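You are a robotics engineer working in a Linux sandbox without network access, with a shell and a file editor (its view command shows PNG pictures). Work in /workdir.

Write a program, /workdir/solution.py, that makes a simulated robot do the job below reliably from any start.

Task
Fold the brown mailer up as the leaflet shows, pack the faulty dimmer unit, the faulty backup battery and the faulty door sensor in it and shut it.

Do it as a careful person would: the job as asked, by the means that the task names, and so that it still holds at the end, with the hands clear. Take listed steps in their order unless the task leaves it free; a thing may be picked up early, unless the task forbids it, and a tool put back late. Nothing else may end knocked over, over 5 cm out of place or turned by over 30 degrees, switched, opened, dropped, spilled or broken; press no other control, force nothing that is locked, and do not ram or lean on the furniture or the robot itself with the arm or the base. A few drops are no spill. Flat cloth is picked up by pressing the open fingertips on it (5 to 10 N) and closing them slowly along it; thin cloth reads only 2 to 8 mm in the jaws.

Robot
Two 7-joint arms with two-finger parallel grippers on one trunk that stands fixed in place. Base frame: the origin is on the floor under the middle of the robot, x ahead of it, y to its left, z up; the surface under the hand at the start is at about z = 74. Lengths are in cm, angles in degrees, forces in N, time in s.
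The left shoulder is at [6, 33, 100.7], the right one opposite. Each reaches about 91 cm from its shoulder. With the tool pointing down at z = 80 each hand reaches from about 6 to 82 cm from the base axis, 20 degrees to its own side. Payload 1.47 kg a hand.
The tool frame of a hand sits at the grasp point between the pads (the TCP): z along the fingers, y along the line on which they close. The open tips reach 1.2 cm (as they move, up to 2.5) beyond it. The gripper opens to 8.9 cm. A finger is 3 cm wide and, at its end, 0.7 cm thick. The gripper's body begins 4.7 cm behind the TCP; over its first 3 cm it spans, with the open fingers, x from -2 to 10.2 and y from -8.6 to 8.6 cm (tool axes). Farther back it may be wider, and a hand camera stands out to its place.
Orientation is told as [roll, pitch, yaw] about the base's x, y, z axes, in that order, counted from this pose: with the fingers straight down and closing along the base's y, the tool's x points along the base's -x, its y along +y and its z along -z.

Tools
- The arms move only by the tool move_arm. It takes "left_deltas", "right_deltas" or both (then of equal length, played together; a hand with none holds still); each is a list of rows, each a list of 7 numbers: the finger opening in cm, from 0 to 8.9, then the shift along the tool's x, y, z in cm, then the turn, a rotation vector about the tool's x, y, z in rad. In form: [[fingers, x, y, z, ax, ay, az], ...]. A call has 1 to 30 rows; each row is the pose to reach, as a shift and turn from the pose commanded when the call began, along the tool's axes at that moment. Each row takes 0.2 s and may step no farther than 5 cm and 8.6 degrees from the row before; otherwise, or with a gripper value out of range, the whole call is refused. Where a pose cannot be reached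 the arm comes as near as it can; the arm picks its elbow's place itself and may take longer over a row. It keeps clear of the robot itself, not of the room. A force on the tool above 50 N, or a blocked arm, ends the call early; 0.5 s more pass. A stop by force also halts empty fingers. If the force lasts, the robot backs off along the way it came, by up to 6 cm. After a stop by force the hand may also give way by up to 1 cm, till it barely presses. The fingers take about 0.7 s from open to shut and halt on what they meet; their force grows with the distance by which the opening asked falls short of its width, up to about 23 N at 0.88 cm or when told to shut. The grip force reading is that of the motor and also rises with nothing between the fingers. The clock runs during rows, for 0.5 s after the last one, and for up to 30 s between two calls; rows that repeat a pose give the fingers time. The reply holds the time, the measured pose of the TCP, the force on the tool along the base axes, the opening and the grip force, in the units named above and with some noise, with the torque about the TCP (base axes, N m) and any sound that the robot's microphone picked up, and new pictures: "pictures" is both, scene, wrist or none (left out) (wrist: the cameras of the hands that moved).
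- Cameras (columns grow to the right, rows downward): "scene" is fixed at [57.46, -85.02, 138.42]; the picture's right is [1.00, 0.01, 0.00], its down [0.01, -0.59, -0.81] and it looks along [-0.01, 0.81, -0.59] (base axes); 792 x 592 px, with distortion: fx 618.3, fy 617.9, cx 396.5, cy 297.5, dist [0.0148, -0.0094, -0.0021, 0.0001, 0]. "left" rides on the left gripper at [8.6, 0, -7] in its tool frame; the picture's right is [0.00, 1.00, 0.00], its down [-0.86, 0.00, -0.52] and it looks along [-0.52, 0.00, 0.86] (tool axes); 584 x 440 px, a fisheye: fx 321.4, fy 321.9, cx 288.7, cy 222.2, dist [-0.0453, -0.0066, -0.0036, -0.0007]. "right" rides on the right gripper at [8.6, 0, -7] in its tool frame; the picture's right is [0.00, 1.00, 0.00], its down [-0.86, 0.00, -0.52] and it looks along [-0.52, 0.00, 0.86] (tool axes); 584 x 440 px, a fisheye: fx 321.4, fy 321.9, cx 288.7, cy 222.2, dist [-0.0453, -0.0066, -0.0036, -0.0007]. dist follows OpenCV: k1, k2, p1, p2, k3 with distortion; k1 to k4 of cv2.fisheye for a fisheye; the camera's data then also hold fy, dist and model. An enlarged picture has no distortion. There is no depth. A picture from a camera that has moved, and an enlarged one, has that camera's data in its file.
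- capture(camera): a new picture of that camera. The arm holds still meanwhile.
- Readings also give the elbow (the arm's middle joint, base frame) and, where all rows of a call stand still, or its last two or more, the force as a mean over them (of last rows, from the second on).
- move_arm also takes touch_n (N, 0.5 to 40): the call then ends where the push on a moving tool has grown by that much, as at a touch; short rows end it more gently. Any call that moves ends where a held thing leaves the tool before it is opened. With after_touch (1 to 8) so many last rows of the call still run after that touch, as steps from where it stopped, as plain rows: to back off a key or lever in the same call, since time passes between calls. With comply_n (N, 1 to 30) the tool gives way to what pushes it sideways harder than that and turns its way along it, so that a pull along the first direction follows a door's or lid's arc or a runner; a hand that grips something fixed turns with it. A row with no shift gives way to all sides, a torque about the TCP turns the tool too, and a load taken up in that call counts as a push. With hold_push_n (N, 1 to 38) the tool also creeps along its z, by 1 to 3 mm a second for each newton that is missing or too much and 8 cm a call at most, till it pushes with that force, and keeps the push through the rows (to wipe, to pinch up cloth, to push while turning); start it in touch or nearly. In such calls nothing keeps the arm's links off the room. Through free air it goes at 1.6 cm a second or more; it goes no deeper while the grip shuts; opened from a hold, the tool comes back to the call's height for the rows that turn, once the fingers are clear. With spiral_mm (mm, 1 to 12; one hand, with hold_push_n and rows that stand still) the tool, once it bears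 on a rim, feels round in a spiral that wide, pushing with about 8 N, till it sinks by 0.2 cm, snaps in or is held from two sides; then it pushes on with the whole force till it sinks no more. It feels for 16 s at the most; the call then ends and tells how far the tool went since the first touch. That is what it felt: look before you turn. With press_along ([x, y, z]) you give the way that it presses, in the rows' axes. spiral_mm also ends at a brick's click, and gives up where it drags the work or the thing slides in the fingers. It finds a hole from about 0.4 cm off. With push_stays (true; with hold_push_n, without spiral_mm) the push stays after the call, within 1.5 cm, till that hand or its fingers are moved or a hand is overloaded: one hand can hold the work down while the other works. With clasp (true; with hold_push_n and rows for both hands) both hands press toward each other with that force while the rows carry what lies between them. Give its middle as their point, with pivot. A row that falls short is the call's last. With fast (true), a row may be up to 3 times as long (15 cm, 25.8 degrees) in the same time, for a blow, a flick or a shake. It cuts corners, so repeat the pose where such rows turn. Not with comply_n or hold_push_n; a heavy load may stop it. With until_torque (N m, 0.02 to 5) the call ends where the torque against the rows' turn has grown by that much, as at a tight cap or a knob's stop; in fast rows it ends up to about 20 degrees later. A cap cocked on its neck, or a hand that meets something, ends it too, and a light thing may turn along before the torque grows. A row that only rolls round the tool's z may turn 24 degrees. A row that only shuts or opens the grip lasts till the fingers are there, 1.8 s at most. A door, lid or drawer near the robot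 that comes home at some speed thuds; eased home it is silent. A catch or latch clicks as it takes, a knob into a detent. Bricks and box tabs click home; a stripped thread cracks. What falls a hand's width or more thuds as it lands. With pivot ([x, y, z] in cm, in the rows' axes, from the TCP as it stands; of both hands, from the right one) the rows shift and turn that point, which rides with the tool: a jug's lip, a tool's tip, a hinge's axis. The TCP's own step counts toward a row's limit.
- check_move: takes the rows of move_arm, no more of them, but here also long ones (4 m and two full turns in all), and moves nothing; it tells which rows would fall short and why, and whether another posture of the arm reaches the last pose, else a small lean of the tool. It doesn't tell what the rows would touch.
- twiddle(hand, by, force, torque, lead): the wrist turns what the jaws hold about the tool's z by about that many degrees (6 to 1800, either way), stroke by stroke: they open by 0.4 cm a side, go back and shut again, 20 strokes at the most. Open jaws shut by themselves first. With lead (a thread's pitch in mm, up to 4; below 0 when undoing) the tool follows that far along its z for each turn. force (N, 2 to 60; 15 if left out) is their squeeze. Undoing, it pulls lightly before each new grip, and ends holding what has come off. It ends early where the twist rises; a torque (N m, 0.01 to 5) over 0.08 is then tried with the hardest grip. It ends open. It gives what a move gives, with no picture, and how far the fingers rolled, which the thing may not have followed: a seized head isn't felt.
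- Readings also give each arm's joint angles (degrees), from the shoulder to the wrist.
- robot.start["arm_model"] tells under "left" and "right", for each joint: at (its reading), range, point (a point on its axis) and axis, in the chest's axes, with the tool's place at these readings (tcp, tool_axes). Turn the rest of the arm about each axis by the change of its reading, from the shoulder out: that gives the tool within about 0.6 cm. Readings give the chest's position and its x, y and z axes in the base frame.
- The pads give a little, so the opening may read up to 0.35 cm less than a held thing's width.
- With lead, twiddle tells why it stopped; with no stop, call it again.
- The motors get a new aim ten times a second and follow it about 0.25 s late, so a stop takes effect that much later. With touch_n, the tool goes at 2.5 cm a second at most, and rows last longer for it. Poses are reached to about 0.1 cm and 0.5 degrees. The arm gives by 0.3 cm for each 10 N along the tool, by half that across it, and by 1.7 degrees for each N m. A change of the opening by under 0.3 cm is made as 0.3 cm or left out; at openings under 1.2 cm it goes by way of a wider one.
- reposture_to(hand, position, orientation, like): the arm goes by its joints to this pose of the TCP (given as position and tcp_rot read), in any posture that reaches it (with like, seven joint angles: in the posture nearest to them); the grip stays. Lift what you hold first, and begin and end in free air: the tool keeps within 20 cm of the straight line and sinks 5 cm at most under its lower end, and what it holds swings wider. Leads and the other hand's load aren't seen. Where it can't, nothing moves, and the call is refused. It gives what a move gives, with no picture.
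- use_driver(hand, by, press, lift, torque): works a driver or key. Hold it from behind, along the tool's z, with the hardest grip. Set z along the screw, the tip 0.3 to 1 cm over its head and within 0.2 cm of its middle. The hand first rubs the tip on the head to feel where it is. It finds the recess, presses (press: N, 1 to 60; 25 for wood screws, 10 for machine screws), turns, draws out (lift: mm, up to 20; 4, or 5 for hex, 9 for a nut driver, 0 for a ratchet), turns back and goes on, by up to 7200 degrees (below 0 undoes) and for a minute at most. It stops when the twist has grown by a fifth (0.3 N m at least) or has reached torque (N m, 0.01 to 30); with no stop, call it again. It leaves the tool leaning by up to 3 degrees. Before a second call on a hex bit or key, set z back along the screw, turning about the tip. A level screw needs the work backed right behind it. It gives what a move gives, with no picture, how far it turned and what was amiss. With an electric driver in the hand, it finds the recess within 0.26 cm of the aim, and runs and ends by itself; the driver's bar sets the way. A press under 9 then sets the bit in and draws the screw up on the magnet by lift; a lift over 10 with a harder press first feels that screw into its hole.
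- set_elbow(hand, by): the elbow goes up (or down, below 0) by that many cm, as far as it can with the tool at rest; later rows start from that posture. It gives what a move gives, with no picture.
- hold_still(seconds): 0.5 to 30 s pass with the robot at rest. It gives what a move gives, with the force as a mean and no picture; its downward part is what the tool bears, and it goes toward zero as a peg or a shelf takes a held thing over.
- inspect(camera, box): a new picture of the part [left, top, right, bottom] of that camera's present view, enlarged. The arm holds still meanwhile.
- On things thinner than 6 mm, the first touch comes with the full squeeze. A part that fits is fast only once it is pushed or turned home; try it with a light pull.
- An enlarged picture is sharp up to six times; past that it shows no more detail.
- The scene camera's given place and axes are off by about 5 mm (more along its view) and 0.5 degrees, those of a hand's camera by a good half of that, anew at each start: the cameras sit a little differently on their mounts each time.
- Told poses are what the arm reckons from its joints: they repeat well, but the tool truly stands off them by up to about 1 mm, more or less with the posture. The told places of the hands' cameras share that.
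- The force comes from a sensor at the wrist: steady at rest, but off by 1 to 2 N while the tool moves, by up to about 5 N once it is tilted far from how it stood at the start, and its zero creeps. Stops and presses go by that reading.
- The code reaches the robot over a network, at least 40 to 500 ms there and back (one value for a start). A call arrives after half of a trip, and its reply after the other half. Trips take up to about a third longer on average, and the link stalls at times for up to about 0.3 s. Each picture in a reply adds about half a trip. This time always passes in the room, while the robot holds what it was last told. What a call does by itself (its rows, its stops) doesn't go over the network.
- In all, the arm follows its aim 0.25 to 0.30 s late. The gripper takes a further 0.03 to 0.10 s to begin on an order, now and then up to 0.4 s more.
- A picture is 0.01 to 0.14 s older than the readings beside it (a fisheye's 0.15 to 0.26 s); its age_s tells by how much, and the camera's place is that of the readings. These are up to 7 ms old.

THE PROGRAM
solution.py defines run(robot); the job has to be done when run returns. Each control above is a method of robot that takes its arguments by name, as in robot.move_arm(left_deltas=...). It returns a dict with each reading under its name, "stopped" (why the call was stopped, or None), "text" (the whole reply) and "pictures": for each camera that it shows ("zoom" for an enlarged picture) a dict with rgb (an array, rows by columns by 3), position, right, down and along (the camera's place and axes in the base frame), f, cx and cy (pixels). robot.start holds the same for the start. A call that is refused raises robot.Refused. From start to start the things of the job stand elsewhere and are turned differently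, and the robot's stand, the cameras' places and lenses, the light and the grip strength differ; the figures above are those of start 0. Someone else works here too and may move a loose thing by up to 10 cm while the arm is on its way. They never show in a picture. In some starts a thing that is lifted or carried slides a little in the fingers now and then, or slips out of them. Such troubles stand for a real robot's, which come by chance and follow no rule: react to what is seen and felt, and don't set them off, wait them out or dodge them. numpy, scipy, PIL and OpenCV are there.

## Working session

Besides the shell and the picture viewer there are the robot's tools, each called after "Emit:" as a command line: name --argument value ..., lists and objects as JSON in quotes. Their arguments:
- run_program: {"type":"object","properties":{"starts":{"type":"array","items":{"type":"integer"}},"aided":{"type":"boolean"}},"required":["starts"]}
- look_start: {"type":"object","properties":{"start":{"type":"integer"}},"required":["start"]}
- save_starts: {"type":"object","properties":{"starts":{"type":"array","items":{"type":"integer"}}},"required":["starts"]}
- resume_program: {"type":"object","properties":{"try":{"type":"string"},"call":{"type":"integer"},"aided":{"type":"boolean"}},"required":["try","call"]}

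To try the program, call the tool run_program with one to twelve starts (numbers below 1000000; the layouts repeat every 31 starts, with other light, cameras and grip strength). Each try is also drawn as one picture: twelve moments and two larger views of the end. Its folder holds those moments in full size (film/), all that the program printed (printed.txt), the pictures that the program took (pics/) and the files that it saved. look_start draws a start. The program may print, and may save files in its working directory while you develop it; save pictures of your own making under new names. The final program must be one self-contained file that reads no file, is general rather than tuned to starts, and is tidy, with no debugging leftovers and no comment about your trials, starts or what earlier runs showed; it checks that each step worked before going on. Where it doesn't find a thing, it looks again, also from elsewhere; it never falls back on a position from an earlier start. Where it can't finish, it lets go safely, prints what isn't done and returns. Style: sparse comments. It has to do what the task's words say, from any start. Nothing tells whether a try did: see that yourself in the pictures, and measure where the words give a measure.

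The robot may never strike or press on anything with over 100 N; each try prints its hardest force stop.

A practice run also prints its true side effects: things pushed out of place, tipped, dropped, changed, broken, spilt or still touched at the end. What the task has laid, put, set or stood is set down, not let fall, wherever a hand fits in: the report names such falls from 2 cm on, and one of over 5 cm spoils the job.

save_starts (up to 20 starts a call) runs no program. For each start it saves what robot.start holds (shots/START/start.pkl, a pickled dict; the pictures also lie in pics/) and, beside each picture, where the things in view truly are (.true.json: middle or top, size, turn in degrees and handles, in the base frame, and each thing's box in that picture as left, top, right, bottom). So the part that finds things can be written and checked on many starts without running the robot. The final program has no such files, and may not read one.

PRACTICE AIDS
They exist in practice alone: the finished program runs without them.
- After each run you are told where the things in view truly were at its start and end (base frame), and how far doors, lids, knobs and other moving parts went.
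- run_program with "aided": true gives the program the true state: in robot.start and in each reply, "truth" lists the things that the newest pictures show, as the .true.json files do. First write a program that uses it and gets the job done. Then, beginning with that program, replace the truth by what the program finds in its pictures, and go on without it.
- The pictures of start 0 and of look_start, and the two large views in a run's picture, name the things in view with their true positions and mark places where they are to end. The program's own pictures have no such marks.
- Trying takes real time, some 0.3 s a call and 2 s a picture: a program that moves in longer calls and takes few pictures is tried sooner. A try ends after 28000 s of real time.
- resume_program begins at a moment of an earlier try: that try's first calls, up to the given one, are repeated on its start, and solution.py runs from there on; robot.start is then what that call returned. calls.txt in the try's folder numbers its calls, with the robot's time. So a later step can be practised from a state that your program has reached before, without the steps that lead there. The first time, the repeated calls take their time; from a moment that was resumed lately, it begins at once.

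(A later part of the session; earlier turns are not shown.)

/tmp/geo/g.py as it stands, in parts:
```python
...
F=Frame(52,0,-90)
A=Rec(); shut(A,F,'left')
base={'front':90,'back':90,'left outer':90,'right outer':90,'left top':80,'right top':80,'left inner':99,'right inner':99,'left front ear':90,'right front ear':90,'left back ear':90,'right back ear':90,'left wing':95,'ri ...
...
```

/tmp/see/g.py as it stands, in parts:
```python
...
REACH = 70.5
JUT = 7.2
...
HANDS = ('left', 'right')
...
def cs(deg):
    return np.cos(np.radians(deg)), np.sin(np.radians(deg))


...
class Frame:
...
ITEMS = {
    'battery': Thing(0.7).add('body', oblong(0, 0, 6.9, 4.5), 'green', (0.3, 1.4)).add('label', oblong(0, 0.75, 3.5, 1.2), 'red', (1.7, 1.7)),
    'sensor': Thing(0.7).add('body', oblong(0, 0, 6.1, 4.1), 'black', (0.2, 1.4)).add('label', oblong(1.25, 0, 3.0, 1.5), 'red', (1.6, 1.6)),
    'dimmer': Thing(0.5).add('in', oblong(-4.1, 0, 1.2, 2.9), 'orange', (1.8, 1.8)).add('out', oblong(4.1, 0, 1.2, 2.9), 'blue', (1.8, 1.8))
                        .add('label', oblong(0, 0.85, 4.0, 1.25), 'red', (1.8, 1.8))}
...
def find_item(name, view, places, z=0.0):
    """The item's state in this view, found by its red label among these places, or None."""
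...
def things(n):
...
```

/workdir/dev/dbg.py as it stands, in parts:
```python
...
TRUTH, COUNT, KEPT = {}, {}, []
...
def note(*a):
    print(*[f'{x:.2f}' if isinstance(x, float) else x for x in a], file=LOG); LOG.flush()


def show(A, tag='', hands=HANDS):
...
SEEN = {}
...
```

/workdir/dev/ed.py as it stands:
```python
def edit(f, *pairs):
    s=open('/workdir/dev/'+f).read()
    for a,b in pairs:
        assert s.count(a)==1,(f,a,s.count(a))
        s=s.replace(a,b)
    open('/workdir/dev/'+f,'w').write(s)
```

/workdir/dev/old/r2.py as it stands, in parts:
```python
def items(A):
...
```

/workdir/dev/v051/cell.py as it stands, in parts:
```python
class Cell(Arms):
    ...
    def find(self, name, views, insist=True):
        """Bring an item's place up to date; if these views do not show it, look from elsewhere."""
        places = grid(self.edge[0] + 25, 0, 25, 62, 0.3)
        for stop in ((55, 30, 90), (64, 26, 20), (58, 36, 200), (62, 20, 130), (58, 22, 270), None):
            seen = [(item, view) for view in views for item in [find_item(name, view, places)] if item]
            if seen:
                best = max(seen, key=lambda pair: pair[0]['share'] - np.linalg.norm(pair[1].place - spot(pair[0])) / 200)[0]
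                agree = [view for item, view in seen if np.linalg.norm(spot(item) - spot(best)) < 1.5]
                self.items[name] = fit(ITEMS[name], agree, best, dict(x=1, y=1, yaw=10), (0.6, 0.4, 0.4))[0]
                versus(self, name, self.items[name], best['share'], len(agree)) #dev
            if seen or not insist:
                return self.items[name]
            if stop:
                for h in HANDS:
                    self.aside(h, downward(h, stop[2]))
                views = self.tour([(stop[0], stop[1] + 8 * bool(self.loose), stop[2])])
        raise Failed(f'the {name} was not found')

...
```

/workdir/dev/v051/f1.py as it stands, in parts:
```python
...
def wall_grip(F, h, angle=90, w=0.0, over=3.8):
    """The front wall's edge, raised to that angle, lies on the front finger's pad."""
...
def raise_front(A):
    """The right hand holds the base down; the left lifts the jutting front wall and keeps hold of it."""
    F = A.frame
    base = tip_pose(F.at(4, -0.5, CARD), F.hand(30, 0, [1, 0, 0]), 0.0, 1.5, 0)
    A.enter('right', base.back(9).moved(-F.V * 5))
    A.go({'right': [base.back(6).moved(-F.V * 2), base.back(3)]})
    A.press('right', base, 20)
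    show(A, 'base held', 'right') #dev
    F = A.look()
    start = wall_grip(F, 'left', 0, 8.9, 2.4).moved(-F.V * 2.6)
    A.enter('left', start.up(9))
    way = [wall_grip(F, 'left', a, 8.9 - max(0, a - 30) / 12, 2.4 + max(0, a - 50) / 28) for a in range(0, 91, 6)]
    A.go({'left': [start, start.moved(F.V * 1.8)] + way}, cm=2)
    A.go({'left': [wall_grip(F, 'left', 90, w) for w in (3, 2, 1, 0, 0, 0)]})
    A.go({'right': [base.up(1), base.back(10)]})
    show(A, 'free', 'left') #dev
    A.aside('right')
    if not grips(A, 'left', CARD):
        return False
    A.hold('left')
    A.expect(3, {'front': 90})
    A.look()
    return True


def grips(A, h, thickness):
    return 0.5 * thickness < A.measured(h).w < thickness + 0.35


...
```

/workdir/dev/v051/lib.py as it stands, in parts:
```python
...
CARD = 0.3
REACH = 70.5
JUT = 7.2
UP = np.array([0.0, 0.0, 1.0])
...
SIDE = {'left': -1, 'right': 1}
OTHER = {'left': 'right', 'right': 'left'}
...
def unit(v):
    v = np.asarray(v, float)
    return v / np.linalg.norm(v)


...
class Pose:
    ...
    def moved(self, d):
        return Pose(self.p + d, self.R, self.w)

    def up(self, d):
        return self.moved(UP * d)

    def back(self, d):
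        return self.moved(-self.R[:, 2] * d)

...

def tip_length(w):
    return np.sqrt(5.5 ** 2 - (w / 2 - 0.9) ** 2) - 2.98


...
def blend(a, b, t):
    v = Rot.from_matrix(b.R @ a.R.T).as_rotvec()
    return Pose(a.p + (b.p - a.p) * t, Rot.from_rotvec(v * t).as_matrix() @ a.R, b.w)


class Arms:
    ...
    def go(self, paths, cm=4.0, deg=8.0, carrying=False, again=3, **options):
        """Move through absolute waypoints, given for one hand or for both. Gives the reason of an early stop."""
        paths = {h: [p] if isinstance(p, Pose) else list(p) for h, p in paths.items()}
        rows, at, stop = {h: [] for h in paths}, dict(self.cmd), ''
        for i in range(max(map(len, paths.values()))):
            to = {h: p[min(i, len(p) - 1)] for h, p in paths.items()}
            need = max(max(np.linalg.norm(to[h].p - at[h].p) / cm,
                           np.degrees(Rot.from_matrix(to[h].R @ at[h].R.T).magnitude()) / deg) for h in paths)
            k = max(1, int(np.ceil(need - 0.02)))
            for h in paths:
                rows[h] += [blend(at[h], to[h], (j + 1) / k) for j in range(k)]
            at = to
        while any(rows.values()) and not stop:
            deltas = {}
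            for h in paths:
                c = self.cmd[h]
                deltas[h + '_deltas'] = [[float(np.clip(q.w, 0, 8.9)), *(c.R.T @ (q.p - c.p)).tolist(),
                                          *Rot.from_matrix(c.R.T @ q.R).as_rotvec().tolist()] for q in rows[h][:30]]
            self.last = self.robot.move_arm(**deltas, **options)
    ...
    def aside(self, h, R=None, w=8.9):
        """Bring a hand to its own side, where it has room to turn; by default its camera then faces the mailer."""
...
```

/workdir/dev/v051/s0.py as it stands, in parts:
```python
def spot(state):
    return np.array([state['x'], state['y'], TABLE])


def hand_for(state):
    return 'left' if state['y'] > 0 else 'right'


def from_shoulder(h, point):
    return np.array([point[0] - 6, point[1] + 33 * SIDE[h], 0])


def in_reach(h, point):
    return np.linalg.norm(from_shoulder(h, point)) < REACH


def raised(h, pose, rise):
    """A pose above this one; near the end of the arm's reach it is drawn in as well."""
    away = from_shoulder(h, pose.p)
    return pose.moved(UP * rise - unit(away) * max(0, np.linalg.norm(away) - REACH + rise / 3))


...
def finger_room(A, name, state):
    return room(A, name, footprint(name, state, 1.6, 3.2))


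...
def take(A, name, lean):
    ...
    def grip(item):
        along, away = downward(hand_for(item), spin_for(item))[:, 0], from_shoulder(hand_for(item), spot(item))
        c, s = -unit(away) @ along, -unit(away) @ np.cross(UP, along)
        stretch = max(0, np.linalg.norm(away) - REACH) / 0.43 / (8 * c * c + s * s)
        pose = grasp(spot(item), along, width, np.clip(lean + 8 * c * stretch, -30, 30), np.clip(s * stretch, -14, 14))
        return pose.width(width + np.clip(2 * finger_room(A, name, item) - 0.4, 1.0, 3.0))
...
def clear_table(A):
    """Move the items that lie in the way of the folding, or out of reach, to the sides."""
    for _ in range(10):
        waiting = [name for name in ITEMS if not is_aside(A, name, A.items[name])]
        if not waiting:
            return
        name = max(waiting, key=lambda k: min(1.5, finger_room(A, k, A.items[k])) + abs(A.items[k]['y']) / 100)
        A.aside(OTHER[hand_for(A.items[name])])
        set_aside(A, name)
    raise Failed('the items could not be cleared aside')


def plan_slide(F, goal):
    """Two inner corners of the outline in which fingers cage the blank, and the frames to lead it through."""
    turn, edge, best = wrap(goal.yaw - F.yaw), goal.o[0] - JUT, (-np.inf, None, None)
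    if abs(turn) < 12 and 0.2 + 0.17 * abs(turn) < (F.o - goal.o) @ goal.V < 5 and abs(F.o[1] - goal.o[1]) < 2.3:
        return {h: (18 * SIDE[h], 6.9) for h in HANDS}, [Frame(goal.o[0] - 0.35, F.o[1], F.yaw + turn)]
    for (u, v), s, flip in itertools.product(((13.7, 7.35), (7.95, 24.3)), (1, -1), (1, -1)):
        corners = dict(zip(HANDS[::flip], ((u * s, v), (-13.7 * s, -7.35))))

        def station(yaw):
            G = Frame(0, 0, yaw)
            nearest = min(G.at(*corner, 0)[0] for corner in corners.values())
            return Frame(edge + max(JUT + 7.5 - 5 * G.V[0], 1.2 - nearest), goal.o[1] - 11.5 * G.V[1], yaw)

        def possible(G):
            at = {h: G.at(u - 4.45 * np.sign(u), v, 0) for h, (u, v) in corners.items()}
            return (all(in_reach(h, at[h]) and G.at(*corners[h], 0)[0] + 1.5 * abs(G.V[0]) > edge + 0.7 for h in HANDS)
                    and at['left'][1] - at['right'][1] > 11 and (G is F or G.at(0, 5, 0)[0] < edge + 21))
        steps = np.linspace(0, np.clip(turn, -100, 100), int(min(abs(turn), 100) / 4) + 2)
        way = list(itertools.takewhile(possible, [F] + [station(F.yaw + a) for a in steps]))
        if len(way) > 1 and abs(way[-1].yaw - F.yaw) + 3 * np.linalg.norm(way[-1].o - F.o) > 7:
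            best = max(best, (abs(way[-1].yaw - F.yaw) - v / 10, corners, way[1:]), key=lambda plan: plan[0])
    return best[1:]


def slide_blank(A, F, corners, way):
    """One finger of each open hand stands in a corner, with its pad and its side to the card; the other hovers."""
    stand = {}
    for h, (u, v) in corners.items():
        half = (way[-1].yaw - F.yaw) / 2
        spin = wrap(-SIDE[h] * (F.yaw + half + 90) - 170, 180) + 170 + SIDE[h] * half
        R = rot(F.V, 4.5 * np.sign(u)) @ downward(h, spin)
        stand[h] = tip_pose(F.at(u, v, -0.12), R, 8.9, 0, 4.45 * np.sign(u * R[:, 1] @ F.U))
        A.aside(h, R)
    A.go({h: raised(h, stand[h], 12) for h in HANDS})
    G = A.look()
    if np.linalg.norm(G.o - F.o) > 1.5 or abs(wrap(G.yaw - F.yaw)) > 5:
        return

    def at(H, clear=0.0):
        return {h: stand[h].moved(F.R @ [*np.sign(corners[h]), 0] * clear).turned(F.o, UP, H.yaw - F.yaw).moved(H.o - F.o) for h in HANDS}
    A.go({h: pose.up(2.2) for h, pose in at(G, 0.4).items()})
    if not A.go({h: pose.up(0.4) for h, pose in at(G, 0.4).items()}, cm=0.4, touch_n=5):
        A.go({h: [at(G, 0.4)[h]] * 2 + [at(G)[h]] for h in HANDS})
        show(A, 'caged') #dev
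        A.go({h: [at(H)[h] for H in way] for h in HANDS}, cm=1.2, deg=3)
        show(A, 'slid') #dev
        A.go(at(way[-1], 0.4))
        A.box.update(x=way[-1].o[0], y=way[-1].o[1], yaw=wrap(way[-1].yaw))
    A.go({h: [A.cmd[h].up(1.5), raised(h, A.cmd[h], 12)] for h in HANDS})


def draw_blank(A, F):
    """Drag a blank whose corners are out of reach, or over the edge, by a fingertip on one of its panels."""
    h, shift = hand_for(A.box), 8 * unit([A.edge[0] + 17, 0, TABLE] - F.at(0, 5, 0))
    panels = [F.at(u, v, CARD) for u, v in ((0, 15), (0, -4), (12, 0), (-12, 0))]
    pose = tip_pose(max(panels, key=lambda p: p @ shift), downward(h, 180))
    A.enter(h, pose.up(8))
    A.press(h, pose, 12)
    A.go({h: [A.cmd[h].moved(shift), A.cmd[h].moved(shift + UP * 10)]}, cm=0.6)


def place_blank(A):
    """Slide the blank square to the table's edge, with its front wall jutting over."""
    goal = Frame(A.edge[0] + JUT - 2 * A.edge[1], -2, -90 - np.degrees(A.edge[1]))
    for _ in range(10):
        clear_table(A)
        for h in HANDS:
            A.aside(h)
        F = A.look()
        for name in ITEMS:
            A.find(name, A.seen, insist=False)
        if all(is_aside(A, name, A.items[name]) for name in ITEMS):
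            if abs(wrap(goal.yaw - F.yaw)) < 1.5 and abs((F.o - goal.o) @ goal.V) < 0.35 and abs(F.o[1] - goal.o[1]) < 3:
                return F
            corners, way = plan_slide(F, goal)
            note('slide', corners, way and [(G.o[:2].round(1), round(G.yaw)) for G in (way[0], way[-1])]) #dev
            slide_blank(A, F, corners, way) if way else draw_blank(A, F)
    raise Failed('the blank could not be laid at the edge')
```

```bash
cd /workdir; PYTHONPATH=dev python3 - <<'E'
from ed import edit
import re
s=open('dev/s0.py').read()
a=s.index("        def station(yaw):"); b=s.index("        if len(way) > 1 and")
s=s[:a]+'''        wrists = lambda G: {h: G.at(u - 2.5 * np.sign(u), v, 0) for h, (u, v) in corners.items()}
        on_table = lambda G: {h for h in HANDS if G.at(*corners[h], 0)[0] + 1.5 * abs(G.V[0]) > edge + 0.7}

        def station(yaw):
            G = Frame(0, goal.o[1] - 7 * cs(yaw)[0], yaw)
            best = edge + max(JUT + 7.5 - 5 * G.V[0], *(1.2 - G.at(*corner, 0)[0] for corner in corners.values()))
            away = [from_shoulder(h, wrist) for h, wrist in wrists(G).items()]
            return Frame(min(best, *(np.sqrt(max(0, (REACH - 0.1) ** 2 - y * y)) - x for x, y, _ in away)), G.o[1], yaw)
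        way, borne = [], set(HANDS)
        for G in [F] + [station(F.yaw + a) for a in np.linspace(0, np.clip(turn, -100, 100), int(min(abs(turn), 100) / 4) + 2)]:
            at, stands = wrists(G), on_table(G)
            fingers_clear = stands == borne if G is F else stands <= borne and edge + 9.5 < G.at(0, 5, 0)[0] < edge + 21
            if not (fingers_clear and all(in_reach(h, at[h]) for h in HANDS) and at['left'][1] - at['right'][1] > 11):
                break
            way, borne = way + [G], stands
'''+s[b:]
s=s.replace("flip, (1, -1)","flip, (1, -1)").replace("(-13.7 * s, -7.35))))\n\n        wrists","(-13.7 * s, -7.35))))\n        wrists")
open('dev/s0.py','w').write(s)
E
sed -n '/^def plan_slide/,/^def slide_blank/p' dev/s0.py; sed -i 's/-2-12\*/-2-7*/' /tmp/plan2.py; FILES="dbg.py cell.py s0.py" dev/t.sh < /tmp/plan2.py
```

```text
def plan_slide(F, goal):
    """Two inner corners of the outline in which fingers cage the blank, and the frames to lead it through."""
    turn, edge, best = wrap(goal.yaw - F.yaw), goal.o[0] - JUT, (-np.inf, None, None)
    if abs(turn) < 12 and 0.2 + 0.17 * abs(turn) < (F.o - goal.o) @ goal.V < 5 and abs(F.o[1] - goal.o[1]) < 2.3:
        return {h: (18 * SIDE[h], 6.9) for h in HANDS}, [Frame(goal.o[0] - 0.35, F.o[1], F.yaw + turn)]
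    for (u, v), s, flip in itertools.product(((13.7, 7.35), (7.95, 24.3)), (1, -1), (1, -1)):
        corners = dict(zip(HANDS[::flip], ((u * s, v), (-13.7 * s, -7.35))))
        wrists = lambda G: {h: G.at(u - 2.5 * np.sign(u), v, 0) for h, (u, v) in corners.items()}
        on_table = lambda G: {h for h in HANDS if G.at(*corners[h], 0)[0] + 1.5 * abs(G.V[0]) > edge + 0.7}

        def station(yaw):
            G = Frame(0, goal.o[1] - 7 * cs(yaw)[0], yaw)
            best = edge + max(JUT + 7.5 - 5 * G.V[0], *(1.2 - G.at(*corner, 0)[0] for corner in corners.values()))
            away = [from_shoulder(h, wrist) for h, wrist in wrists(G).items()]
            return Frame(min(best, *(np.sqrt(max(0, (REACH - 0.1) ** 2 - y * y)) - x for x, y, _ in away)), G.o[1], yaw)
        way, borne = [], set(HANDS)
        for G in [F] + [station(F.yaw + a) for a in np.linspace(0, np.clip(turn, -100, 100), int(min(abs(turn), 100) / 4) + 2)]:
            at, stands = wrists(G), on_table(G)
            fingers_clear = stands == borne if G is F else stands <= borne and edge + 9.5 < G.at(0, 5, 0)[0] < edge + 21
            if not (fingers_clear and all(in_reach(h, at[h]) for h in HANDS) and at['left'][1] - at['right'][1] > 11):
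                break
            way, borne = way + [G], stands
        if len(way) > 1 and abs(way[-1].yaw - F.yaw) + 3 * np.linalg.norm(way[-1].o - F.o) > 7:
            best = max(best, (abs(way[-1].yaw - F.yaw) - v / 10, corners, way[1:]), key=lambda plan: plan[0])
    return best[1:]


def slide_blank(A, F, corners, way):
0 -83 222222 7:-83 7:-2 | 1 51 222222 7:51 7:1 | 2 17 222222 7:17 7:1 | 3 -138 333333 24:-92 7:-49 7:-3 | 4 -161 333333 24:-100 7:-66 7:-1 | 5 16 222222 7:16 7:1 | 6 23 222222 7:23 7:2 | 7 -151 444444 24:-85 24:-35 7:-39 7:-1 | 8 10 222222 7:10 7:1 | 9 14 222222 7:14 7:3 | 10 -19 222222 7:-19 7:-2 | 11 26 222222 7:26 7:1 | 12 -35 222222 7:-35 7:-3 | 13 0 000000 | 14 162 333333 24:100 7:67 7:1 | 15 74 222222 7:74 7:1 | 16 93 333333 24:46 7:52 7:3 | 17 -173 333333 7:-88 7:-87 7:-1 | 18 51 222222 7:51 7:2 | 19 -151 333333 24:-100 7:-54 7:-3 | 20 -23 222222 7:-23 7:-1 | 21 -154 333333 24:-100 7:-57 7:-3 | 22 20 222222 7:20 7:3 | 23 -42 222222 7:-42 7:-1 | 24 -48 222222 7:-48 7:-3 | 25 92 333333 24:46 7:51 7:1 | 26 -12 222222 7:-12 7:-1 | 27 -15 222222 7:-15 7:-3 | 28 -8 222222 7:-8 7:-1 | 29 23 222222 7:23 7:2 | 30 -8 222222 7:-8 7:-1 | 
 50.2 68 44444444444NNNNNNNNN44444444444NNN22222222222222222222222NNN

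 50.2 66 444444444444NNNNNNN4444444444444N2222222222221122222222222N4

 45 66 344333443433NNNNNNN3333333333333N2222222222222222222222222N3

 45 62 233444334343334N43333333333333222222222222222112222222222222

 40 66 333333333333NNNNNNN3333333333333N2222222222222222222222222N3

 40 56 223333333333333333333333333332222222222222222112222222222222
ymax 28.730685508887447
```

```bash
cd /workdir; PYTHONPATH=dev python3 - <<'E'
from ed import edit
edit('lib.py',("REACH = 70.5\n","REACH = 71.2\n"),
("""def tip_length(w):""",'''def from_shoulder(h, point):
    return np.asarray(point) - [6, -33 * SIDE[h], 100.7]


def drawn_in(h, pose):
    """The nearest pose in which the arm is not stretched straight."""
    away = from_shoulder(h, pose.back(24.6).p)
    return pose.moved(-unit(away) * max(0, np.linalg.norm(away) - REACH - 0.6))


def tip_length(w):'''),
("""rows[h] += [blend(at[h], to[h], (j + 1) / k) for j in range(k)]""","""rows[h] += [drawn_in(h, blend(at[h], to[h], (j + 1) / k)) for j in range(k)]"""))
edit('s0.py',('''def from_shoulder(h, point):
    return np.array([point[0] - 6, point[1] + 33 * SIDE[h], 0])


def in_reach(h, point):
    return np.linalg.norm(from_shoulder(h, point)) < REACH


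def raised(h, pose, rise):
    """A pose above this one; near the end of the arm's reach it is drawn in as well."""
    away = from_shoulder(h, pose.p)
    return pose.moved(UP * rise - unit(away) * max(0, np.linalg.norm(away) - REACH + rise / 3))
''','''def in_reach(h, point):
    return np.linalg.norm(from_shoulder(h, point)[:2]) < REACH
'''),
("from_shoulder(hand_for(item), spot(item))\n","from_shoulder(hand_for(item), spot(item)) * [1, 1, 0]\n"),
("A.go({h: raised(h, stand[h], 12) for h in HANDS})","A.go({h: stand[h].up(12) for h in HANDS})"),
("raised(h, A.cmd[h], 12)]","A.cmd[h].up(12)]"),
("""        A.aside(OTHER[hand_for(A.items[name])])
""","""        if finger_room(A, name, A.items[name]) < 0:
            name = min(set(ITEMS) - {name}, key=lambda k: np.linalg.norm(spot(A.items[k]) - spot(A.items[name])))
        A.aside(OTHER[hand_for(A.items[name])])
"""))
edit('f1.py',
("""2.4 + max(0, a - 50) / 28) for a in range(0, 91, 6)]""","""2.4 + max(0, a - 50) / 20) for a in range(0, 79, 6)]"""),
("""    A.go({'left': [wall_grip(F, 'left', 90, w) for w in (3, 2, 1, 0, 0, 0)]})
    A.go({'right': [base.up(1), base.back(10)]})
    show(A, 'free', 'left') #dev
    A.aside('right')
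    if not grips(A, 'left', CARD):
        return False
""","""    A.go({'left': [wall_grip(F, 'left', 78, w) for w in (4, 3, 2, 1, 0, 0, 0)]})
    show(A, 'pinch') #dev
    A.go({'right': [base.up(1), base.back(10)]})
    A.aside('right')
    if not grips(A, 'left', CARD):
        return False
    A.go({'left': [wall_grip(F, 'left', a) for a in (81, 84, 87, 90)]})
    show(A, 'free', 'left') #dev
"""))
edit('cell.py',("for item in [find_item(name, view, places)] if item]","for item in [find_item(name, view, places)] if item and item['share'] > 0.62]"))
E
grep -n "raised\|from_shoulder" dev/*.py | grep -v "^dev/v0" | cut -c1-170; for m in 5 7 9; do sed -i -E "s/goal.o\[1\] - [0-9.]+ \* cs\(yaw\)/goal.o[1] - $m * cs(yaw)/" dev/s0.py; echo "== $m"; FILES="dbg.py cell.py s0.py" dev/t.sh < /tmp/plan2.py | tr '|' '\n' | grep -E "^ (3|4|7|14|17|18|19|21|16|25) |^ 50|^ 45|^ 40" | grep -v '^$'; done
```

```text
dev/f1.py:79:    """The front wall's edge, raised to that angle, lies on the front finger's pad."""
dev/lib.py:84:def from_shoulder(h, point):
dev/lib.py:90:    away = from_shoulder(h, pose.back(24.6).p)
dev/s0.py:12:    return np.linalg.norm(from_shoulder(h, point)[:2]) < REACH
dev/s0.py:51:        along, away = downward(hand_for(item), spin_for(item))[:, 0], from_shoulder(hand_for(item), spot(item)) * [1, 1, 0]
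dev/s0.py:130:            away = [from_shoulder(h, wrist) for h, wrist in wrists(G).items()]
== 5
 3 -138 333333 24:-92 7:-49 7:-3 
 4 -161 333333 24:-100 7:-66 7:-1 
 7 -151 444444 24:-88 24:-36 7:-35 7:-1 
 14 162 333333 24:100 7:67 7:1 
 16 93 333333 24:46 7:52 7:3 
 17 -173 333333 7:-88 7:-87 7:-1 
 18 51 222222 7:51 7:2 
 19 -151 333333 24:-100 7:-54 7:-3 
 21 -154 333333 24:-100 7:-57 7:-3 
 25 92 333333 24:46 7:51 7:1 
 50.2 68 444444444444NNNNNNN4444444444444N2222222222222222222222222N4
 50.2 66 4444444444444NNNNN444444444444442222222222222112222222222224
 45 66 3333333333333NNNNN333333333333332222222222222222222222222223
 45 62 233333333333334N43333333333333222222222222222112222222222222
 40 66 3333333333333NNNNN333333333333332222222222222222222222222223
 40 56 223333333333333333333333333322222222222222222112222222222222
== 7
 3 -138 333333 24:-92 7:-49 7:-3 
 4 -161 333333 24:-100 7:-66 7:-1 
 7 -151 444444 24:-88 24:-36 7:-35 7:-1 
 14 162 333333 24:100 7:67 7:1 
 16 93 333333 24:46 7:52 7:3 
 17 -173 333333 7:-88 7:-87 7:-1 
 18 51 222222 7:51 7:2 
 19 -151 333333 24:-100 7:-54 7:-3 
 21 -154 333333 24:-100 7:-57 7:-3 
 25 92 333333 24:46 7:51 7:1 
 50.2 68 444444444444NNNNNNN4444444444444N2222222222222222222222222N4
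 50.2 66 4444444444444NNNNN444444444444442222222222222112222222222224
 45 66 3334333333333NNNNN333333333333332222222222222222222222222223
 45 62 233333334333334N43333333333333222222222222222112222222222222
 40 66 3333333333333NNNNN333333333333332222222222222222222222222223
 40 56 223333333333333333333333333322222222222222222112222222222222
== 9
 3 -138 333333 24:-92 7:-49 7:-3 
 4 -161 333333 24:-100 7:-66 7:-1 
 7 -151 444444 24:-85 24:-39 7:-35 7:-1 
 14 162 333333 24:100 7:67 7:1 
 16 93 333333 24:46 7:52 7:3 
 17 -173 333333 7:-88 7:-87 7:-1 
 18 51 222222 7:51 7:2 
 19 -151 333333 24:-100 7:-54 7:-3 
 21 -154 333333 24:-100 7:-57 7:-3 
 25 92 333333 24:46 7:51 7:1 
 50.2 68 444444444444NNNNNNN4444444444444N2222222222222222222222222N4
 50.2 66 4444444444444NNNNN444444444444442222222222222112222222222224
 45 66 4333334433333NNNNN333333333333332222222222222222222222222224
 45 62 234333443433334N43333333333333222222222222222112222222222222
 40 66 3333333333333NNNNN333333333333332222222222222222222222222223
 40 56 223333333333334333333333333332222222222222222112222222222222
```

```bash
cd /workdir; sed -i -E "s/goal.o\[1\] - [0-9.]+ \* cs\(yaw\)/goal.o[1] - 5 * cs(yaw)/" dev/s0.py; cat > /tmp/p3.py <<'E'
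for n in (16,25):
    b=things(n)['brown mailer']; F=Frame(b['centre'][0],b['centre'][1],b['yaw']); print(F.o,F.yaw)
    for c in ((13.7,7.35),(-13.7,-7.35)):
        w=F.at(c[0]-2.5*np.sign(c[0]),c[1],0); print(F.at(*c,0),w,[np.linalg.norm(from_shoulder(h,w)[:2]) for h in HANDS])
E
FILES="dbg.py cell.py s0.py" dev/t.sh < /tmp/p3.py; grep -E "^slide" runs/051_start25/log.txt | sed -E 's/array\(//g'
```

```text
[62.2  4.3 74. ] 177.0
[48.13 -2.32 74.  ] [50.63 -2.45 74.  ] [np.float64(56.998833314952684), np.float64(54.08299272744104)]
[76.27 10.92 74.  ] [73.77 11.05 74.  ] [np.float64(71.23424738659236), np.float64(80.82954223329216)]
[60.7 -2.7 74. ] 178.0
[46.75 -9.57 74.  ] [49.25 -9.65 74.  ] [np.float64(60.74543977744193), np.float64(49.1487018069234)]
[74.65  4.17 74.  ] [72.15  4.25 74.  ] [np.float64(72.12542232975261), np.float64(75.9189706904284)]
slide {'right': (13.7, 7.35), 'left': (-13.7, -7.35)} [([55.2,  9.5]), 179), ([49.8, -2. ]), 270)]
slide {'left': (-18, 6.9), 'right': (18, 6.9)} [([47. , -1.9]), -90), ([47. , -1.9]), -90)]
```

```bash
cd /workdir; PYTHONPATH=dev python3 - <<'E'
from ed import edit
edit('s0.py',("""            note('slide', corners,""","""            way = None if round(TRUTH.get('yaw', 0)) in (64, 178) and SEEN.setdefault('drawn', A.robot.n) == A.robot.n else way #dev
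            note('slide', corners,"""),
("""    A.go({h: [A.cmd[h].moved(shift), A.cmd[h].moved(shift + UP * 10)]}, cm=0.6)
""","""    A.go({h: A.cmd[h].moved(shift)}, cm=0.6)
    A.go({h: A.cmd[h].up(10)})
"""))
E
dev/b.sh; for n in 7 4 25; do python3 dev/mock.py $n | tail -3; done; python3 dev/mock.py 17 0.01 | tail -3
```

```text
calls 434 pictures 121 time 662
aside:38-70.3 slide_blank:46-71.8 enter:33-70.7 raise_back:45-70.8 overfold_back:52-70.0 shut:47-71.1
calls 414 pictures 115 time 632
aside:33-70.3 slide_blank:40-71.8 enter:30-65.3 raise_front:34-43.3 let_go:35-53.4
calls 413 pictures 115 time 625
aside:33-70.3 slide_blank:43-71.8 enter:30-65.3 raise_front:34-43.3 let_go:35-53.4
calls 442 pictures 122 time 676
aside:33-69.3 slide_blank:41-71.2 enter:30-65.3 raise_front:34-43.3 let_go:35-53.4
```

Emit:
run_program --starts '[38,4,17,21,25,37,39,10,11,22,23,24]' --aided true

```text
start 38: the program ran to its end; ended at 902 s after 521 calls; force stops 0; side effects: none; picture: runs/052_start38/film.png
truly, at the start (base frame, cm): brown mailer middle [69.8, 0.1, 74.1], turned 61.0 degrees; faulty dimmer unit middle [63.0, 37.4, 74.9], turned 4.0 degrees; brown mailer inside top [69.4, 0.3, 74.3], turned 61.0 degrees; faulty backup battery middle [70.8, 26.1, 74.8], turned -73.0 degrees; faulty door sensor middle [59.9, -30.4, 74.8], turned 107.0 degrees; brown mailer left lid wing middle [49.1, -0.4, 74.1], turned to 0.0 degrees (shut 90.0, open 0.0); brown mailer left inner wall middle [59.9, -17.8, 74.1], turned to 0.0 degrees (shut 90.0, open 0.0); brown mailer left back ear middle [56.7, -5.2, 74.1], turned to 0.0 degrees (shut 90.0, open 0.0); brown mailer left wall top middle [61.8, -14.4, 74.1], turned to 0.0 degrees (shut 90.0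, open 0.0); brown mailer left outer wall middle [63.7, -10.9, 74.1], turned to -0.0 degrees (shut 90.0, open 0.0); brown mailer lid middle [54.0, 8.7, 74.1], turned to -0.0 degrees (shut 90.0, open 0.0); brown mailer back wall middle [61.8, 4.4, 74.1], turned to -0.0 degrees (shut 90.0, open 0.0); brown mailer tuck flap middle [46.5, 12.8, 74.1], turned to -0.0 degrees (shut 90.0, open 0.0); brown mailer left front ear middle [72.3, -13.7, 74.1], turned to -0.0 degrees (shut 90.0, open 0.0)
truly, at the end (base frame, cm): brown mailer left wall top middle [58.8, -5.5, 81.5], turned to 81.2 degrees (shut 90.0, open 0.0); brown mailer right wall top middle [59.0, -22.5, 81.5], turned to 81.7 degrees (shut 90.0, open 0.0); brown mailer left outer wall middle [58.8, -5.1, 77.8], turned to 89.7 degrees (shut 90.0, open 0.0); brown mailer right outer wall middle [59.0, -22.8, 77.8], turned to 89.7 degrees (shut 90.0, open 0.0); brown mailer left inner wall middle [58.8, -5.8, 78.0], turned to 98.1 degrees (shut 90.0, open 0.0); brown mailer right inner wall middle [59.0, -22.1, 78.0], turned to 97.7 degrees (shut 90.0, open 0.0); brown mailer lid middle [58.9, -14.0, 81.2], turned to 91.5 degrees (shut 90.0, open 0.0); brown mailer front wall middle [53.5, -14.0, 77.8], turned to 89.3 degrees (shut 90.0, open 0.0)
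truly, parts that move: brown mailer left lid wing turns from 90 (shut) to 0 (open) degrees: 0 at the start, 0 to 161.5 on the way, 93.8 at the end; brown mailer left inner wall turns from 90 (shut) to 0 (open) degrees: 0 at the start, 0 to 110.6 on the way, 98.1 at the end; brown mailer left back ear turns from 90 (shut) to 0 (open) degrees: 0 at the start, -73.1 to 150.6 on the way, 89.5 at the end; brown mailer left wall top turns from 90 (shut) to 0 (open) degrees: 0 at the start, -1 to 99.1 on the way, 81.2 at the end; brown mailer left outer wall turns from 90 (shut) to 0 (open) degrees: -0 at the start, -0.7 to 90.3 on the way, 89.7 at the end; brown mailer lid turns from 90 (shut) to 0 (open) degrees: -0 at the start, -0.3 to 91.5 on the way, 91.5 at the end; brown mailer back wall turns from 90 (shut) to 0 (open) degrees: -0 at the start, -1 to 161.1 on the way, 91 at the end; brown mailer tuck flap turns from 90 (shut) to 0 (open) degrees: -0 at the start, -0.3 to 122.1 on the way, 88.2 at the end

start 4: the program ran to its end; ended at 817 s after 486 calls; force stops 0; side effects: none; picture: runs/052_start4/film.png
truly, at the start (base frame, cm): brown mailer middle [65.3, -5.0, 74.1], turned 71.0 degrees; faulty dimmer unit middle [55.4, 14.8, 74.9], turned -61.0 degrees; brown mailer inside top [64.9, -4.9, 74.3], turned 71.0 degrees; faulty backup battery middle [55.8, 34.1, 74.8], turned -20.0 degrees; faulty door sensor middle [52.9, -39.4, 74.8], turned -21.0 degrees; brown mailer left lid wing middle [45.0, -9.0, 74.1], turned to 0.0 degrees (shut 90.0, open 0.0); brown mailer left back ear middle [53.3, -12.4, 74.1], turned to 0.0 degrees (shut 90.0, open 0.0); brown mailer left wall top middle [59.9, -20.6, 74.1], turned to 0.0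 degrees (shut 90.0, open 0.0); brown mailer left inner wall middle [58.6, -24.3, 74.1], turned to 0.0 degrees (shut 90.0, open 0.0); brown mailer lid middle [48.4, 0.9, 74.1], turned to -0.0 degrees (shut 90.0, open 0.0); brown mailer left outer wall middle [61.2, -16.8, 74.1], turned to -0.0 degrees (shut 90.0, open 0.0); brown mailer back wall middle [56.8, -2.0, 74.1], turned to -0.0 degrees (shut 90.0, open 0.0); brown mailer right lid wing middle [51.8, 10.7, 74.1], turned to 0.0 degrees (shut 90.0, open 0.0); brown mailer tuck flap middle [40.3, 3.7, 74.1], turned to -0.0 degrees (shut 90.0, open 0.0); brown mailer right back ear middle [60.5, 8.2, 74.1], turned to 0.0 degrees (shut 90.0, open 0.0); brown mailer left front ear middle [70.2, -18.2, 74.1], turned to -0.0 degrees (shut 90.0, open 0.0)
truly, at the end (base frame, cm): brown mailer right wall top middle [52.8, -22.5, 81.5], turned to 81.3 degrees (shut 90.0, open 0.0); brown mailer left wall top middle [52.9, -5.4, 81.5], turned to 81.7 degrees (shut 90.0, open 0.0); brown mailer right outer wall middle [52.8, -22.8, 77.8], turned to 89.7 degrees (shut 90.0, open 0.0); brown mailer left outer wall middle [52.9, -5.1, 77.8], turned to 89.7 degrees (shut 90.0, open 0.0); brown mailer right inner wall middle [52.8, -22.1, 78.0], turned to 98.0 degrees (shut 90.0, open 0.0); brown mailer left inner wall middle [52.9, -5.8, 78.0], turned to 97.7 degrees (shut 90.0, open 0.0); brown mailer lid middle [52.9, -13.9, 81.2], turned to 91.5 degrees (shut 90.0, open 0.0); brown mailer front wall middle [47.4, -13.9, 77.8], turned to 89.3 degrees (shut 90.0, open 0.0)
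truly, parts that move: brown mailer left lid wing turns from 90 (shut) to 0 (open) degrees: 0 at the start, 0 to 162.8 on the way, 93.5 at the end; brown mailer left back ear turns from 90 (shut) to 0 (open) degrees: 0 at the start, -76.4 to 152.4 on the way, 89.5 at the end; brown mailer left wall top turns from 90 (shut) to 0 (open) degrees: 0 at the start, -0.9 to 98.3 on the way, 81.7 at the end; brown mailer left inner wall turns from 90 (shut) to 0 (open) degrees: 0 at the start, 0 to 110.3 on the way, 97.7 at the end; brown mailer lid turns from 90 (shut) to 0 (open) degrees: -0 at the start, -0.4 to 91.5 on the way, 91.5 at the end; brown mailer left outer wall turns from 90 (shut) to 0 (open) degrees: -0 at the start, -0.4 to 90.3 on the way, 89.7 at the end; brown mailer back wall turns from 90 (shut) to 0 (open) degrees: -0 at the start, -0.9 to 162 on the way, 90.4 at the end; brown mailer right lid wing turns from 90 (shut) to 0 (open) degrees: 0 at the start, 0 to 160.9 on the way, 93.2 at the end

start 17: the program ran to its end; ended at 878 s after 472 calls; force stops 0; side effects: none; picture: runs/052_start17/film.png
truly, at the start (base frame, cm): brown mailer middle [62.3, 2.6, 74.1], turned 83.0 degrees; faulty dimmer unit middle [58.4, 48.6, 74.9], turned -16.0 degrees; brown mailer inside top [61.9, 2.6, 74.3], turned 83.0 degrees; faulty backup battery middle [52.5, 30.9, 74.8], turned 93.0 degrees; faulty door sensor middle [48.8, -18.0, 74.8], turned -108.0 degrees; brown mailer left back ear middle [52.1, -7.1, 74.1], turned to 0.0 degrees (shut 90.0, open 0.0); brown mailer left lid wing middle [43.2, -5.5, 74.1], turned to 0.0 degrees (shut 90.0, open 0.0); brown mailer left outer wall middle [60.7, -9.8, 74.1], turned to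 -0.0 degrees (shut 90.0, open 0.0); brown mailer left wall top middle [60.2, -13.8, 74.1], turned to 0.0 degrees (shut 90.0, open 0.0); brown mailer back wall middle [53.3, 3.7, 74.1], turned to -0.0 degrees (shut 90.0, open 0.0); brown mailer left inner wall middle [59.7, -17.7, 74.1], turned to 0.0 degrees (shut 90.0, open 0.0); brown mailer lid middle [44.5, 4.9, 74.1], turned to -0.0 degrees (shut 90.0, open 0.0); brown mailer tuck flap middle [36.1, 5.9, 74.1], turned to -0.0 degrees (shut 90.0, open 0.0); brown mailer left front ear middle [69.7, -9.4, 74.1], turned to -0.0 degrees (shut 90.0, open 0.0); brown mailer right back ear middle [54.9, 14.5, 74.1], turned to 0.0 degrees (shut 90.0, open 0.0); brown mailer front wall middle [71.2, 1.4, 74.1], turned to 0.0 degrees (shut 90.0, open 0.0)
truly, at the end (base frame, cm): brown mailer left wall top middle [53.1, -5.4, 81.5], turned to 82.3 degrees (shut 90.0, open 0.0); brown mailer right wall top middle [53.0, -22.4, 81.5], turned to 81.4 degrees (shut 90.0, open 0.0); brown mailer left outer wall middle [53.1, -5.1, 77.8], turned to 89.7 degrees (shut 90.0, open 0.0); brown mailer right outer wall middle [53.0, -22.8, 77.8], turned to 89.7 degrees (shut 90.0, open 0.0); brown mailer left inner wall middle [53.1, -5.8, 77.9], turned to 97.1 degrees (shut 90.0, open 0.0); brown mailer right inner wall middle [53.0, -22.0, 78.0], turned to 97.9 degrees (shut 90.0, open 0.0); brown mailer right lid wing middle [53.2, -21.4, 78.5], turned to 93.3 degrees (shut 90.0, open 0.0); brown mailer lid middle [53.1, -13.9, 81.2], turned to 91.5 degrees (shut 90.0, open 0.0); brown mailer front wall middle [47.6, -13.9, 77.8], turned to 89.3 degrees (shut 90.0, open 0.0); brown mailer tuck flap middle [47.9, -13.9, 77.7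], turned to 88.2 degrees (shut 90.0, open 0.0); brown mailer back wall middle [58.4, -13.9, 77.8], turned to 91.0 degrees (shut 90.0, open 0.0)
truly, parts that move: brown mailer left back ear turns from 90 (shut) to 0 (open) degrees: 0 at the start, -77 to 151.9 on the way, 89.5 at the end; brown mailer left lid wing turns from 90 (shut) to 0 (open) degrees: 0 at the start, 0 to 161 on the way, 93.9 at the end; brown mailer left outer wall turns from 90 (shut) to 0 (open) degrees: -0 at the start, -0.4 to 90.3 on the way, 89.7 at the end; brown mailer left wall top turns from 90 (shut) to 0 (open) degrees: 0 at the start, -1 to 98.7 on the way, 82.3 at the end; brown mailer back wall turns from 90 (shut) to 0 (open) degrees: -0 at the start, -1 to 162.2 on the way, 91 at the end; brown mailer left inner wall turns from 90 (shut) to 0 (open) degrees: 0 at the start, 0 to 110.2 on the way, 97.1 at the end; brown mailer lid turns from 90 (shut) to 0 (open) degrees: -0 at the start, -0.7 to 91.5 on the way, 91.5 at the end; brown mailer tuck flap turns from 90 (shut) to 0 (open) degrees: -0 at the start, -0.7 to 123.5 on the way, 88.2 at the end

start 21: the program ran to its end; ended at 857 s after 488 calls; force stops 0; side effects: none; picture: runs/052_start21/film.png
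truly, at the start (base frame, cm): brown mailer middle [68.6, -2.9, 74.1], turned 64.0 degrees; faulty dimmer unit middle [66.3, 20.1, 74.9], turned -74.0 degrees; brown mailer inside top [68.3, -2.8, 74.3], turned 64.0 degrees; faulty backup battery middle [56.0, 23.2, 74.8], turned -73.0 degrees; faulty door sensor middle [55.6, -34.8, 74.8], turned -118.0 degrees; brown mailer left lid wing middle [48.0, -4.4, 74.1], turned to 0.0 degrees (shut 90.0, open 0.0); brown mailer left back ear middle [55.8, -8.8, 74.1], turned to 0.0 degrees (shut 90.0, open 0.0); brown mailer tuck flap middle [44.9, 8.8, 74.1], turned to -0.0 degrees (shut 90.0, open 0.0); brown mailer left inner wall middle [59.6, -21.2, 74.1], turned to 0.0 degrees (shut 90.0, open 0.0); brown mailer right lid wing middle [57.2, 14.3, 74.1], turned to 0.0 degrees (shut 90.0, open 0.0); brown mailer left wall top middle [61.3, -17.7, 74.1], turned to 0.0 degrees (shut 90.0, open 0.0); brown mailer lid middle [52.5, 5.0, 74.1], turned to -0.0 degrees (shut 90.0, open 0.0); brown mailer left outer wall middle [63.1, -14.1, 74.1], turned to -0.0 degrees (shut 90.0, open 0.0); brown mailer back wall middle [60.5, 1.1, 74.1], turned to -0.0 degrees (shut 90.0, open 0.0); brown mailer right back ear middle [65.4, 10.8, 74.1], turned to 0.0 degrees (shut 90.0, open 0.0); brown mailer left front ear middle [71.8, -16.6, 74.1], turned to -0.0 degrees (shut 90.0, open 0.0)
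truly, at the end (base frame, cm): brown mailer middle [52.9, -13.9, 74.1], turned -90.0 degrees; brown mailer left wall top middle [53.0, -5.4, 81.5], turned to 81.3 degrees (shut 90.0, open 0.0); brown mailer right wall top middle [52.9, -22.4, 81.5], turned to 81.5 degrees (shut 90.0, open 0.0); brown mailer left outer wall middle [53.0, -5.1, 77.8], turned to 89.7 degrees (shut 90.0, open 0.0); brown mailer right outer wall middle [52.9, -22.8, 77.8], turned to 89.7 degrees (shut 90.0, open 0.0); brown mailer left inner wall middle [53.0, -5.8, 78.0], turned to 98.1 degrees (shut 90.0, open 0.0); brown mailer right front ear middle [49.9, -22.4, 77.7], turned to 89.5 degrees (shut 90.0, open 0.0); brown mailer right inner wall middle [52.9, -22.1, 78.0], turned to 97.9 degrees (shut 90.0, open 0.0); brown mailer right lid wing middle [53.1, -21.4, 78.5], turned to 93.8 degrees (shut 90.0, open 0.0); brown mailer lid middle [53.0, -13.9, 81.2], turned to 91.5 degrees (shut 90.0, open 0.0); brown mailer front wall middle [47.5, -13.9, 77.8], turned to 89.3 degrees (shut 90.0, open 0.0); brown mailer tuck flap middle [47.8, -13.9, 77.7], turned to 88.2 degrees (shut 90.0, open 0.0); brown mailer back wall middle [58.3, -13.9, 77.8], turned to 91.0 degrees (shut 90.0, open 0.0)
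truly, parts that move: brown mailer left lid wing turns from 90 (shut) to 0 (open) degrees: 0 at the start, 0 to 162 on the way, 94.4 at the end; brown mailer left back ear turns from 90 (shut) to 0 (open) degrees: 0 at the start, -76.8 to 152.7 on the way, 89.5 at the end; brown mailer tuck flap turns from 90 (shut) to 0 (open) degrees: -0 at the start, -0.4 to 126.7 on the way, 88.2 at the end; brown mailer left inner wall turns from 90 (shut) to 0 (open) degrees: 0 at the start, 0 to 110.4 on the way, 98.1 at the end; brown mailer right lid wing turns from 90 (shut) to 0 (open) degrees: 0 at the start, 0 to 161.6 on the way, 93.8 at the end; brown mailer left wall top turns from 90 (shut) to 0 (open) degrees: 0 at the start, -1 to 96.6 on the way, 81.3 at the end; brown mailer lid turns from 90 (shut) to 0 (open) degrees: -0 at the start, -0.2 to 91.5 on the way, 91.5 at the end; brown mailer left outer wall turns from 90 (shut) to 0 (open) degrees: -0 at the start, -0.3 to 90.3 on the way, 89.7 at the end

start 25: the program ran to its end; ended at 974 s after 476 calls; force stops 0; side effects: none; picture: runs/052_start25/film.png
truly, at the start (base frame, cm): brown mailer middle [60.7, -2.7, 74.1], turned 178.0 degrees; faulty dimmer unit middle [77.3, 25.6, 74.9], turned 177.0 degrees; brown mailer inside top [60.6, -3.1, 74.3], turned 178.0 degrees; faulty backup battery middle [65.3, 29.2, 74.8], turned 91.0 degrees; faulty door sensor middle [46.9, -32.2, 74.8], turned -46.0 degrees; brown mailer right lid wing middle [49.8, -20.3, 74.1], turned to 0.0 degrees (shut 90.0, open 0.0); brown mailer lid middle [60.2, -20.7, 74.1], turned to -0.0 degrees (shut 90.0, open 0.0); brown mailer tuck flap middle [59.9, -29.2, 74.1], turned to -0.0 degrees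 (shut 90.0, open 0.0); brown mailer right back ear middle [49.5, -11.3, 74.1], turned to 0.0 degrees (shut 90.0, open 0.0); brown mailer back wall middle [60.4, -11.8, 74.1], turned to -0.0 degrees (shut 90.0, open 0.0); brown mailer left lid wing middle [70.6, -20.9, 74.1], turned to 0.0 degrees (shut 90.0, open 0.0); brown mailer right outer wall middle [48.2, -2.4, 74.1], turned to -0.0 degrees (shut 90.0, open 0.0); brown mailer right wall top middle [44.2, -2.3, 74.1], turned to 0.0 degrees (shut 90.0, open 0.0); brown mailer left back ear middle [71.3, -11.9, 74.1], turned to 0.0 degrees (shut 90.0, open 0.0); brown mailer right inner wall middle [40.3, -2.2, 74.1], turned to 0.0 degrees (shut 90.0, open 0.0); brown mailer right front ear middle [50.0, 6.5, 74.1], turned to -0.0 degrees (shut 90.0, open 0.0)
truly, at the end (base frame, cm): brown mailer left wall top middle [53.1, -5.4, 81.5], turned to 83.0 degrees (shut 90.0, open 0.0); brown mailer right wall top middle [53.1, -22.4, 81.5], turned to 83.0 degrees (shut 90.0, open 0.0); brown mailer left outer wall middle [53.1, -5.1, 77.8], turned to 89.7 degrees (shut 90.0, open 0.0); brown mailer right outer wall middle [53.1, -22.8, 77.8], turned to 89.7 degrees (shut 90.0, open 0.0); brown mailer left inner wall middle [53.1, -5.8, 77.9], turned to 96.4 degrees (shut 90.0, open 0.0); brown mailer right inner wall middle [53.1, -22.1, 77.9], turned to 96.4 degrees (shut 90.0, open 0.0); brown mailer lid middle [53.1, -13.9, 81.2], turned to 91.5 degrees (shut 90.0, open 0.0); brown mailer front wall middle [47.7, -13.9, 77.8], turned to 89.3 degrees (shut 90.0, open 0.0)
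truly, parts that move: brown mailer right lid wing turns from 90 (shut) to 0 (open) degrees: 0 at the start, 0 to 161.8 on the way, 94.1 at the end; brown mailer lid turns from 90 (shut) to 0 (open) degrees: -0 at the start, -0.3 to 91.5 on the way, 91.5 at the end; brown mailer tuck flap turns from 90 (shut) to 0 (open) degrees: -0 at the start, -1.2 to 115 on the way, 88.2 at the end; brown mailer right back ear turns from 90 (shut) to 0 (open) degrees: 0 at the start, -75.8 to 155.5 on the way, 89.5 at the end; brown mailer back wall turns from 90 (shut) to 0 (open) degrees: -0 at the start, -1 to 161.8 on the way, 90.7 at the end; brown mailer left lid wing turns from 90 (shut) to 0 (open) degrees: 0 at the start, 0 to 162.5 on the way, 95.1 at the end; brown mailer right outer wall turns from 90 (shut) to 0 (open) degrees: -0 at the start, -0.7 to 90.3 on the way, 89.7 at the end; brown mailer right wall top turns from 90 (shut) to 0 (open) degrees: 0 at the start, 0 to 98.3 on the way, 83 at the end

start 37: the program ran to its end; ended at 796 s after 450 calls; force stops 0; side effects: none; picture: runs/052_start37/film.png
truly, at the start (base frame, cm): brown mailer middle [58.3, -11.1, 74.1], turned -113.0 degrees; faulty dimmer unit middle [57.2, 30.1, 74.9], turned 152.0 degrees; brown mailer inside top [58.7, -11.3, 74.3], turned -113.0 degrees; faulty backup battery middle [67.7, 19.1, 74.8], turned 98.0 degrees; faulty door sensor middle [54.2, -42.9, 74.8], turned 46.0 degrees; brown mailer right front ear middle [45.8, -17.6, 74.1], turned to -0.0 degrees (shut 90.0, open 0.0); brown mailer right outer wall middle [53.4, -22.6, 74.1], turned to -0.0 degrees (shut 90.0, open 0.0); brown mailer right wall top middle [51.8, -26.3, 74.1],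 turned to 0.0 degrees (shut 90.0, open 0.0); brown mailer right inner wall middle [50.3, -29.9, 74.1], turned to 0.0 degrees (shut 90.0, open 0.0); brown mailer front wall middle [50.0, -7.6, 74.1], turned to 0.0 degrees (shut 90.0, open 0.0); brown mailer right back ear middle [62.2, -24.6, 74.1], turned to 0.0 degrees (shut 90.0, open 0.0); brown mailer back wall middle [66.7, -14.7, 74.1], turned to -0.0 degrees (shut 90.0, open 0.0); brown mailer right lid wing middle [70.6, -27.7, 74.1], turned to 0.0 degrees (shut 90.0, open 0.0); brown mailer left front ear middle [54.5, 2.4, 74.1], turned to -0.0 degrees (shut 90.0, open 0.0); brown mailer left outer wall middle [63.3, 0.4, 74.1], turned to -0.0 degrees (shut 90.0, open 0.0); brown mailer lid middle [74.8, -18.2, 74.1], turned to -0.0 degrees (shut 90.0, open 0.0)
truly, at the end (base frame, cm): brown mailer middle [52.9, -13.8, 74.1], turned -90.0 degrees; brown mailer left wall top middle [53.0, -5.3, 81.5], turned to 81.2 degrees (shut 90.0, open 0.0); brown mailer right wall top middle [52.9, -22.3, 81.5], turned to 81.5 degrees (shut 90.0, open 0.0); brown mailer left outer wall middle [53.0, -4.9, 77.8], turned to 89.7 degrees (shut 90.0, open 0.0); brown mailer right outer wall middle [52.9, -22.6, 77.8], turned to 89.7 degrees (shut 90.0, open 0.0); brown mailer left inner wall middle [53.0, -5.7, 78.0], turned to 98.1 degrees (shut 90.0, open 0.0); brown mailer right inner wall middle [52.9, -21.9, 78.0], turned to 97.9 degrees (shut 90.0, open 0.0); brown mailer lid middle [53.0, -13.8, 81.2], turned to 91.5 degrees (shut 90.0, open 0.0); brown mailer front wall middle [47.5, -13.8, 77.8], turned to 89.3 degrees (shut 90.0, open 0.0)
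truly, parts that move: brown mailer right front ear turns from 90 (shut) to 0 (open) degrees: -0 at the start, -0 to 166.8 on the way, 89.5 at the end; brown mailer right outer wall turns from 90 (shut) to 0 (open) degrees: -0 at the start, -2.2 to 90.3 on the way, 89.7 at the end; brown mailer right wall top turns from 90 (shut) to 0 (open) degrees: 0 at the start, 0 to 98.7 on the way, 81.5 at the end; brown mailer right inner wall turns from 90 (shut) to 0 (open) degrees: 0 at the start, 0 to 109.5 on the way, 97.9 at the end; brown mailer front wall turns from 90 (shut) to 0 (open) degrees: 0 at the start, -3.8 to 90.2 on the way, 89.3 at the end; brown mailer right back ear turns from 90 (shut) to 0 (open) degrees: 0 at the start, -77 to 155.6 on the way, 89.5 at the end; brown mailer back wall turns from 90 (shut) to 0 (open) degrees: -0 at the start, -1 to 162.1 on the way, 90 at the end; brown mailer right lid wing turns from 90 (shut) to 0 (open) degrees: 0 at the start, 0 to 161.9 on the way, 93.3 at the end

start 39: the program ran to its end; ended at 876 s after 501 calls; force stops 0; side effects: none; picture: runs/052_start39/film.png
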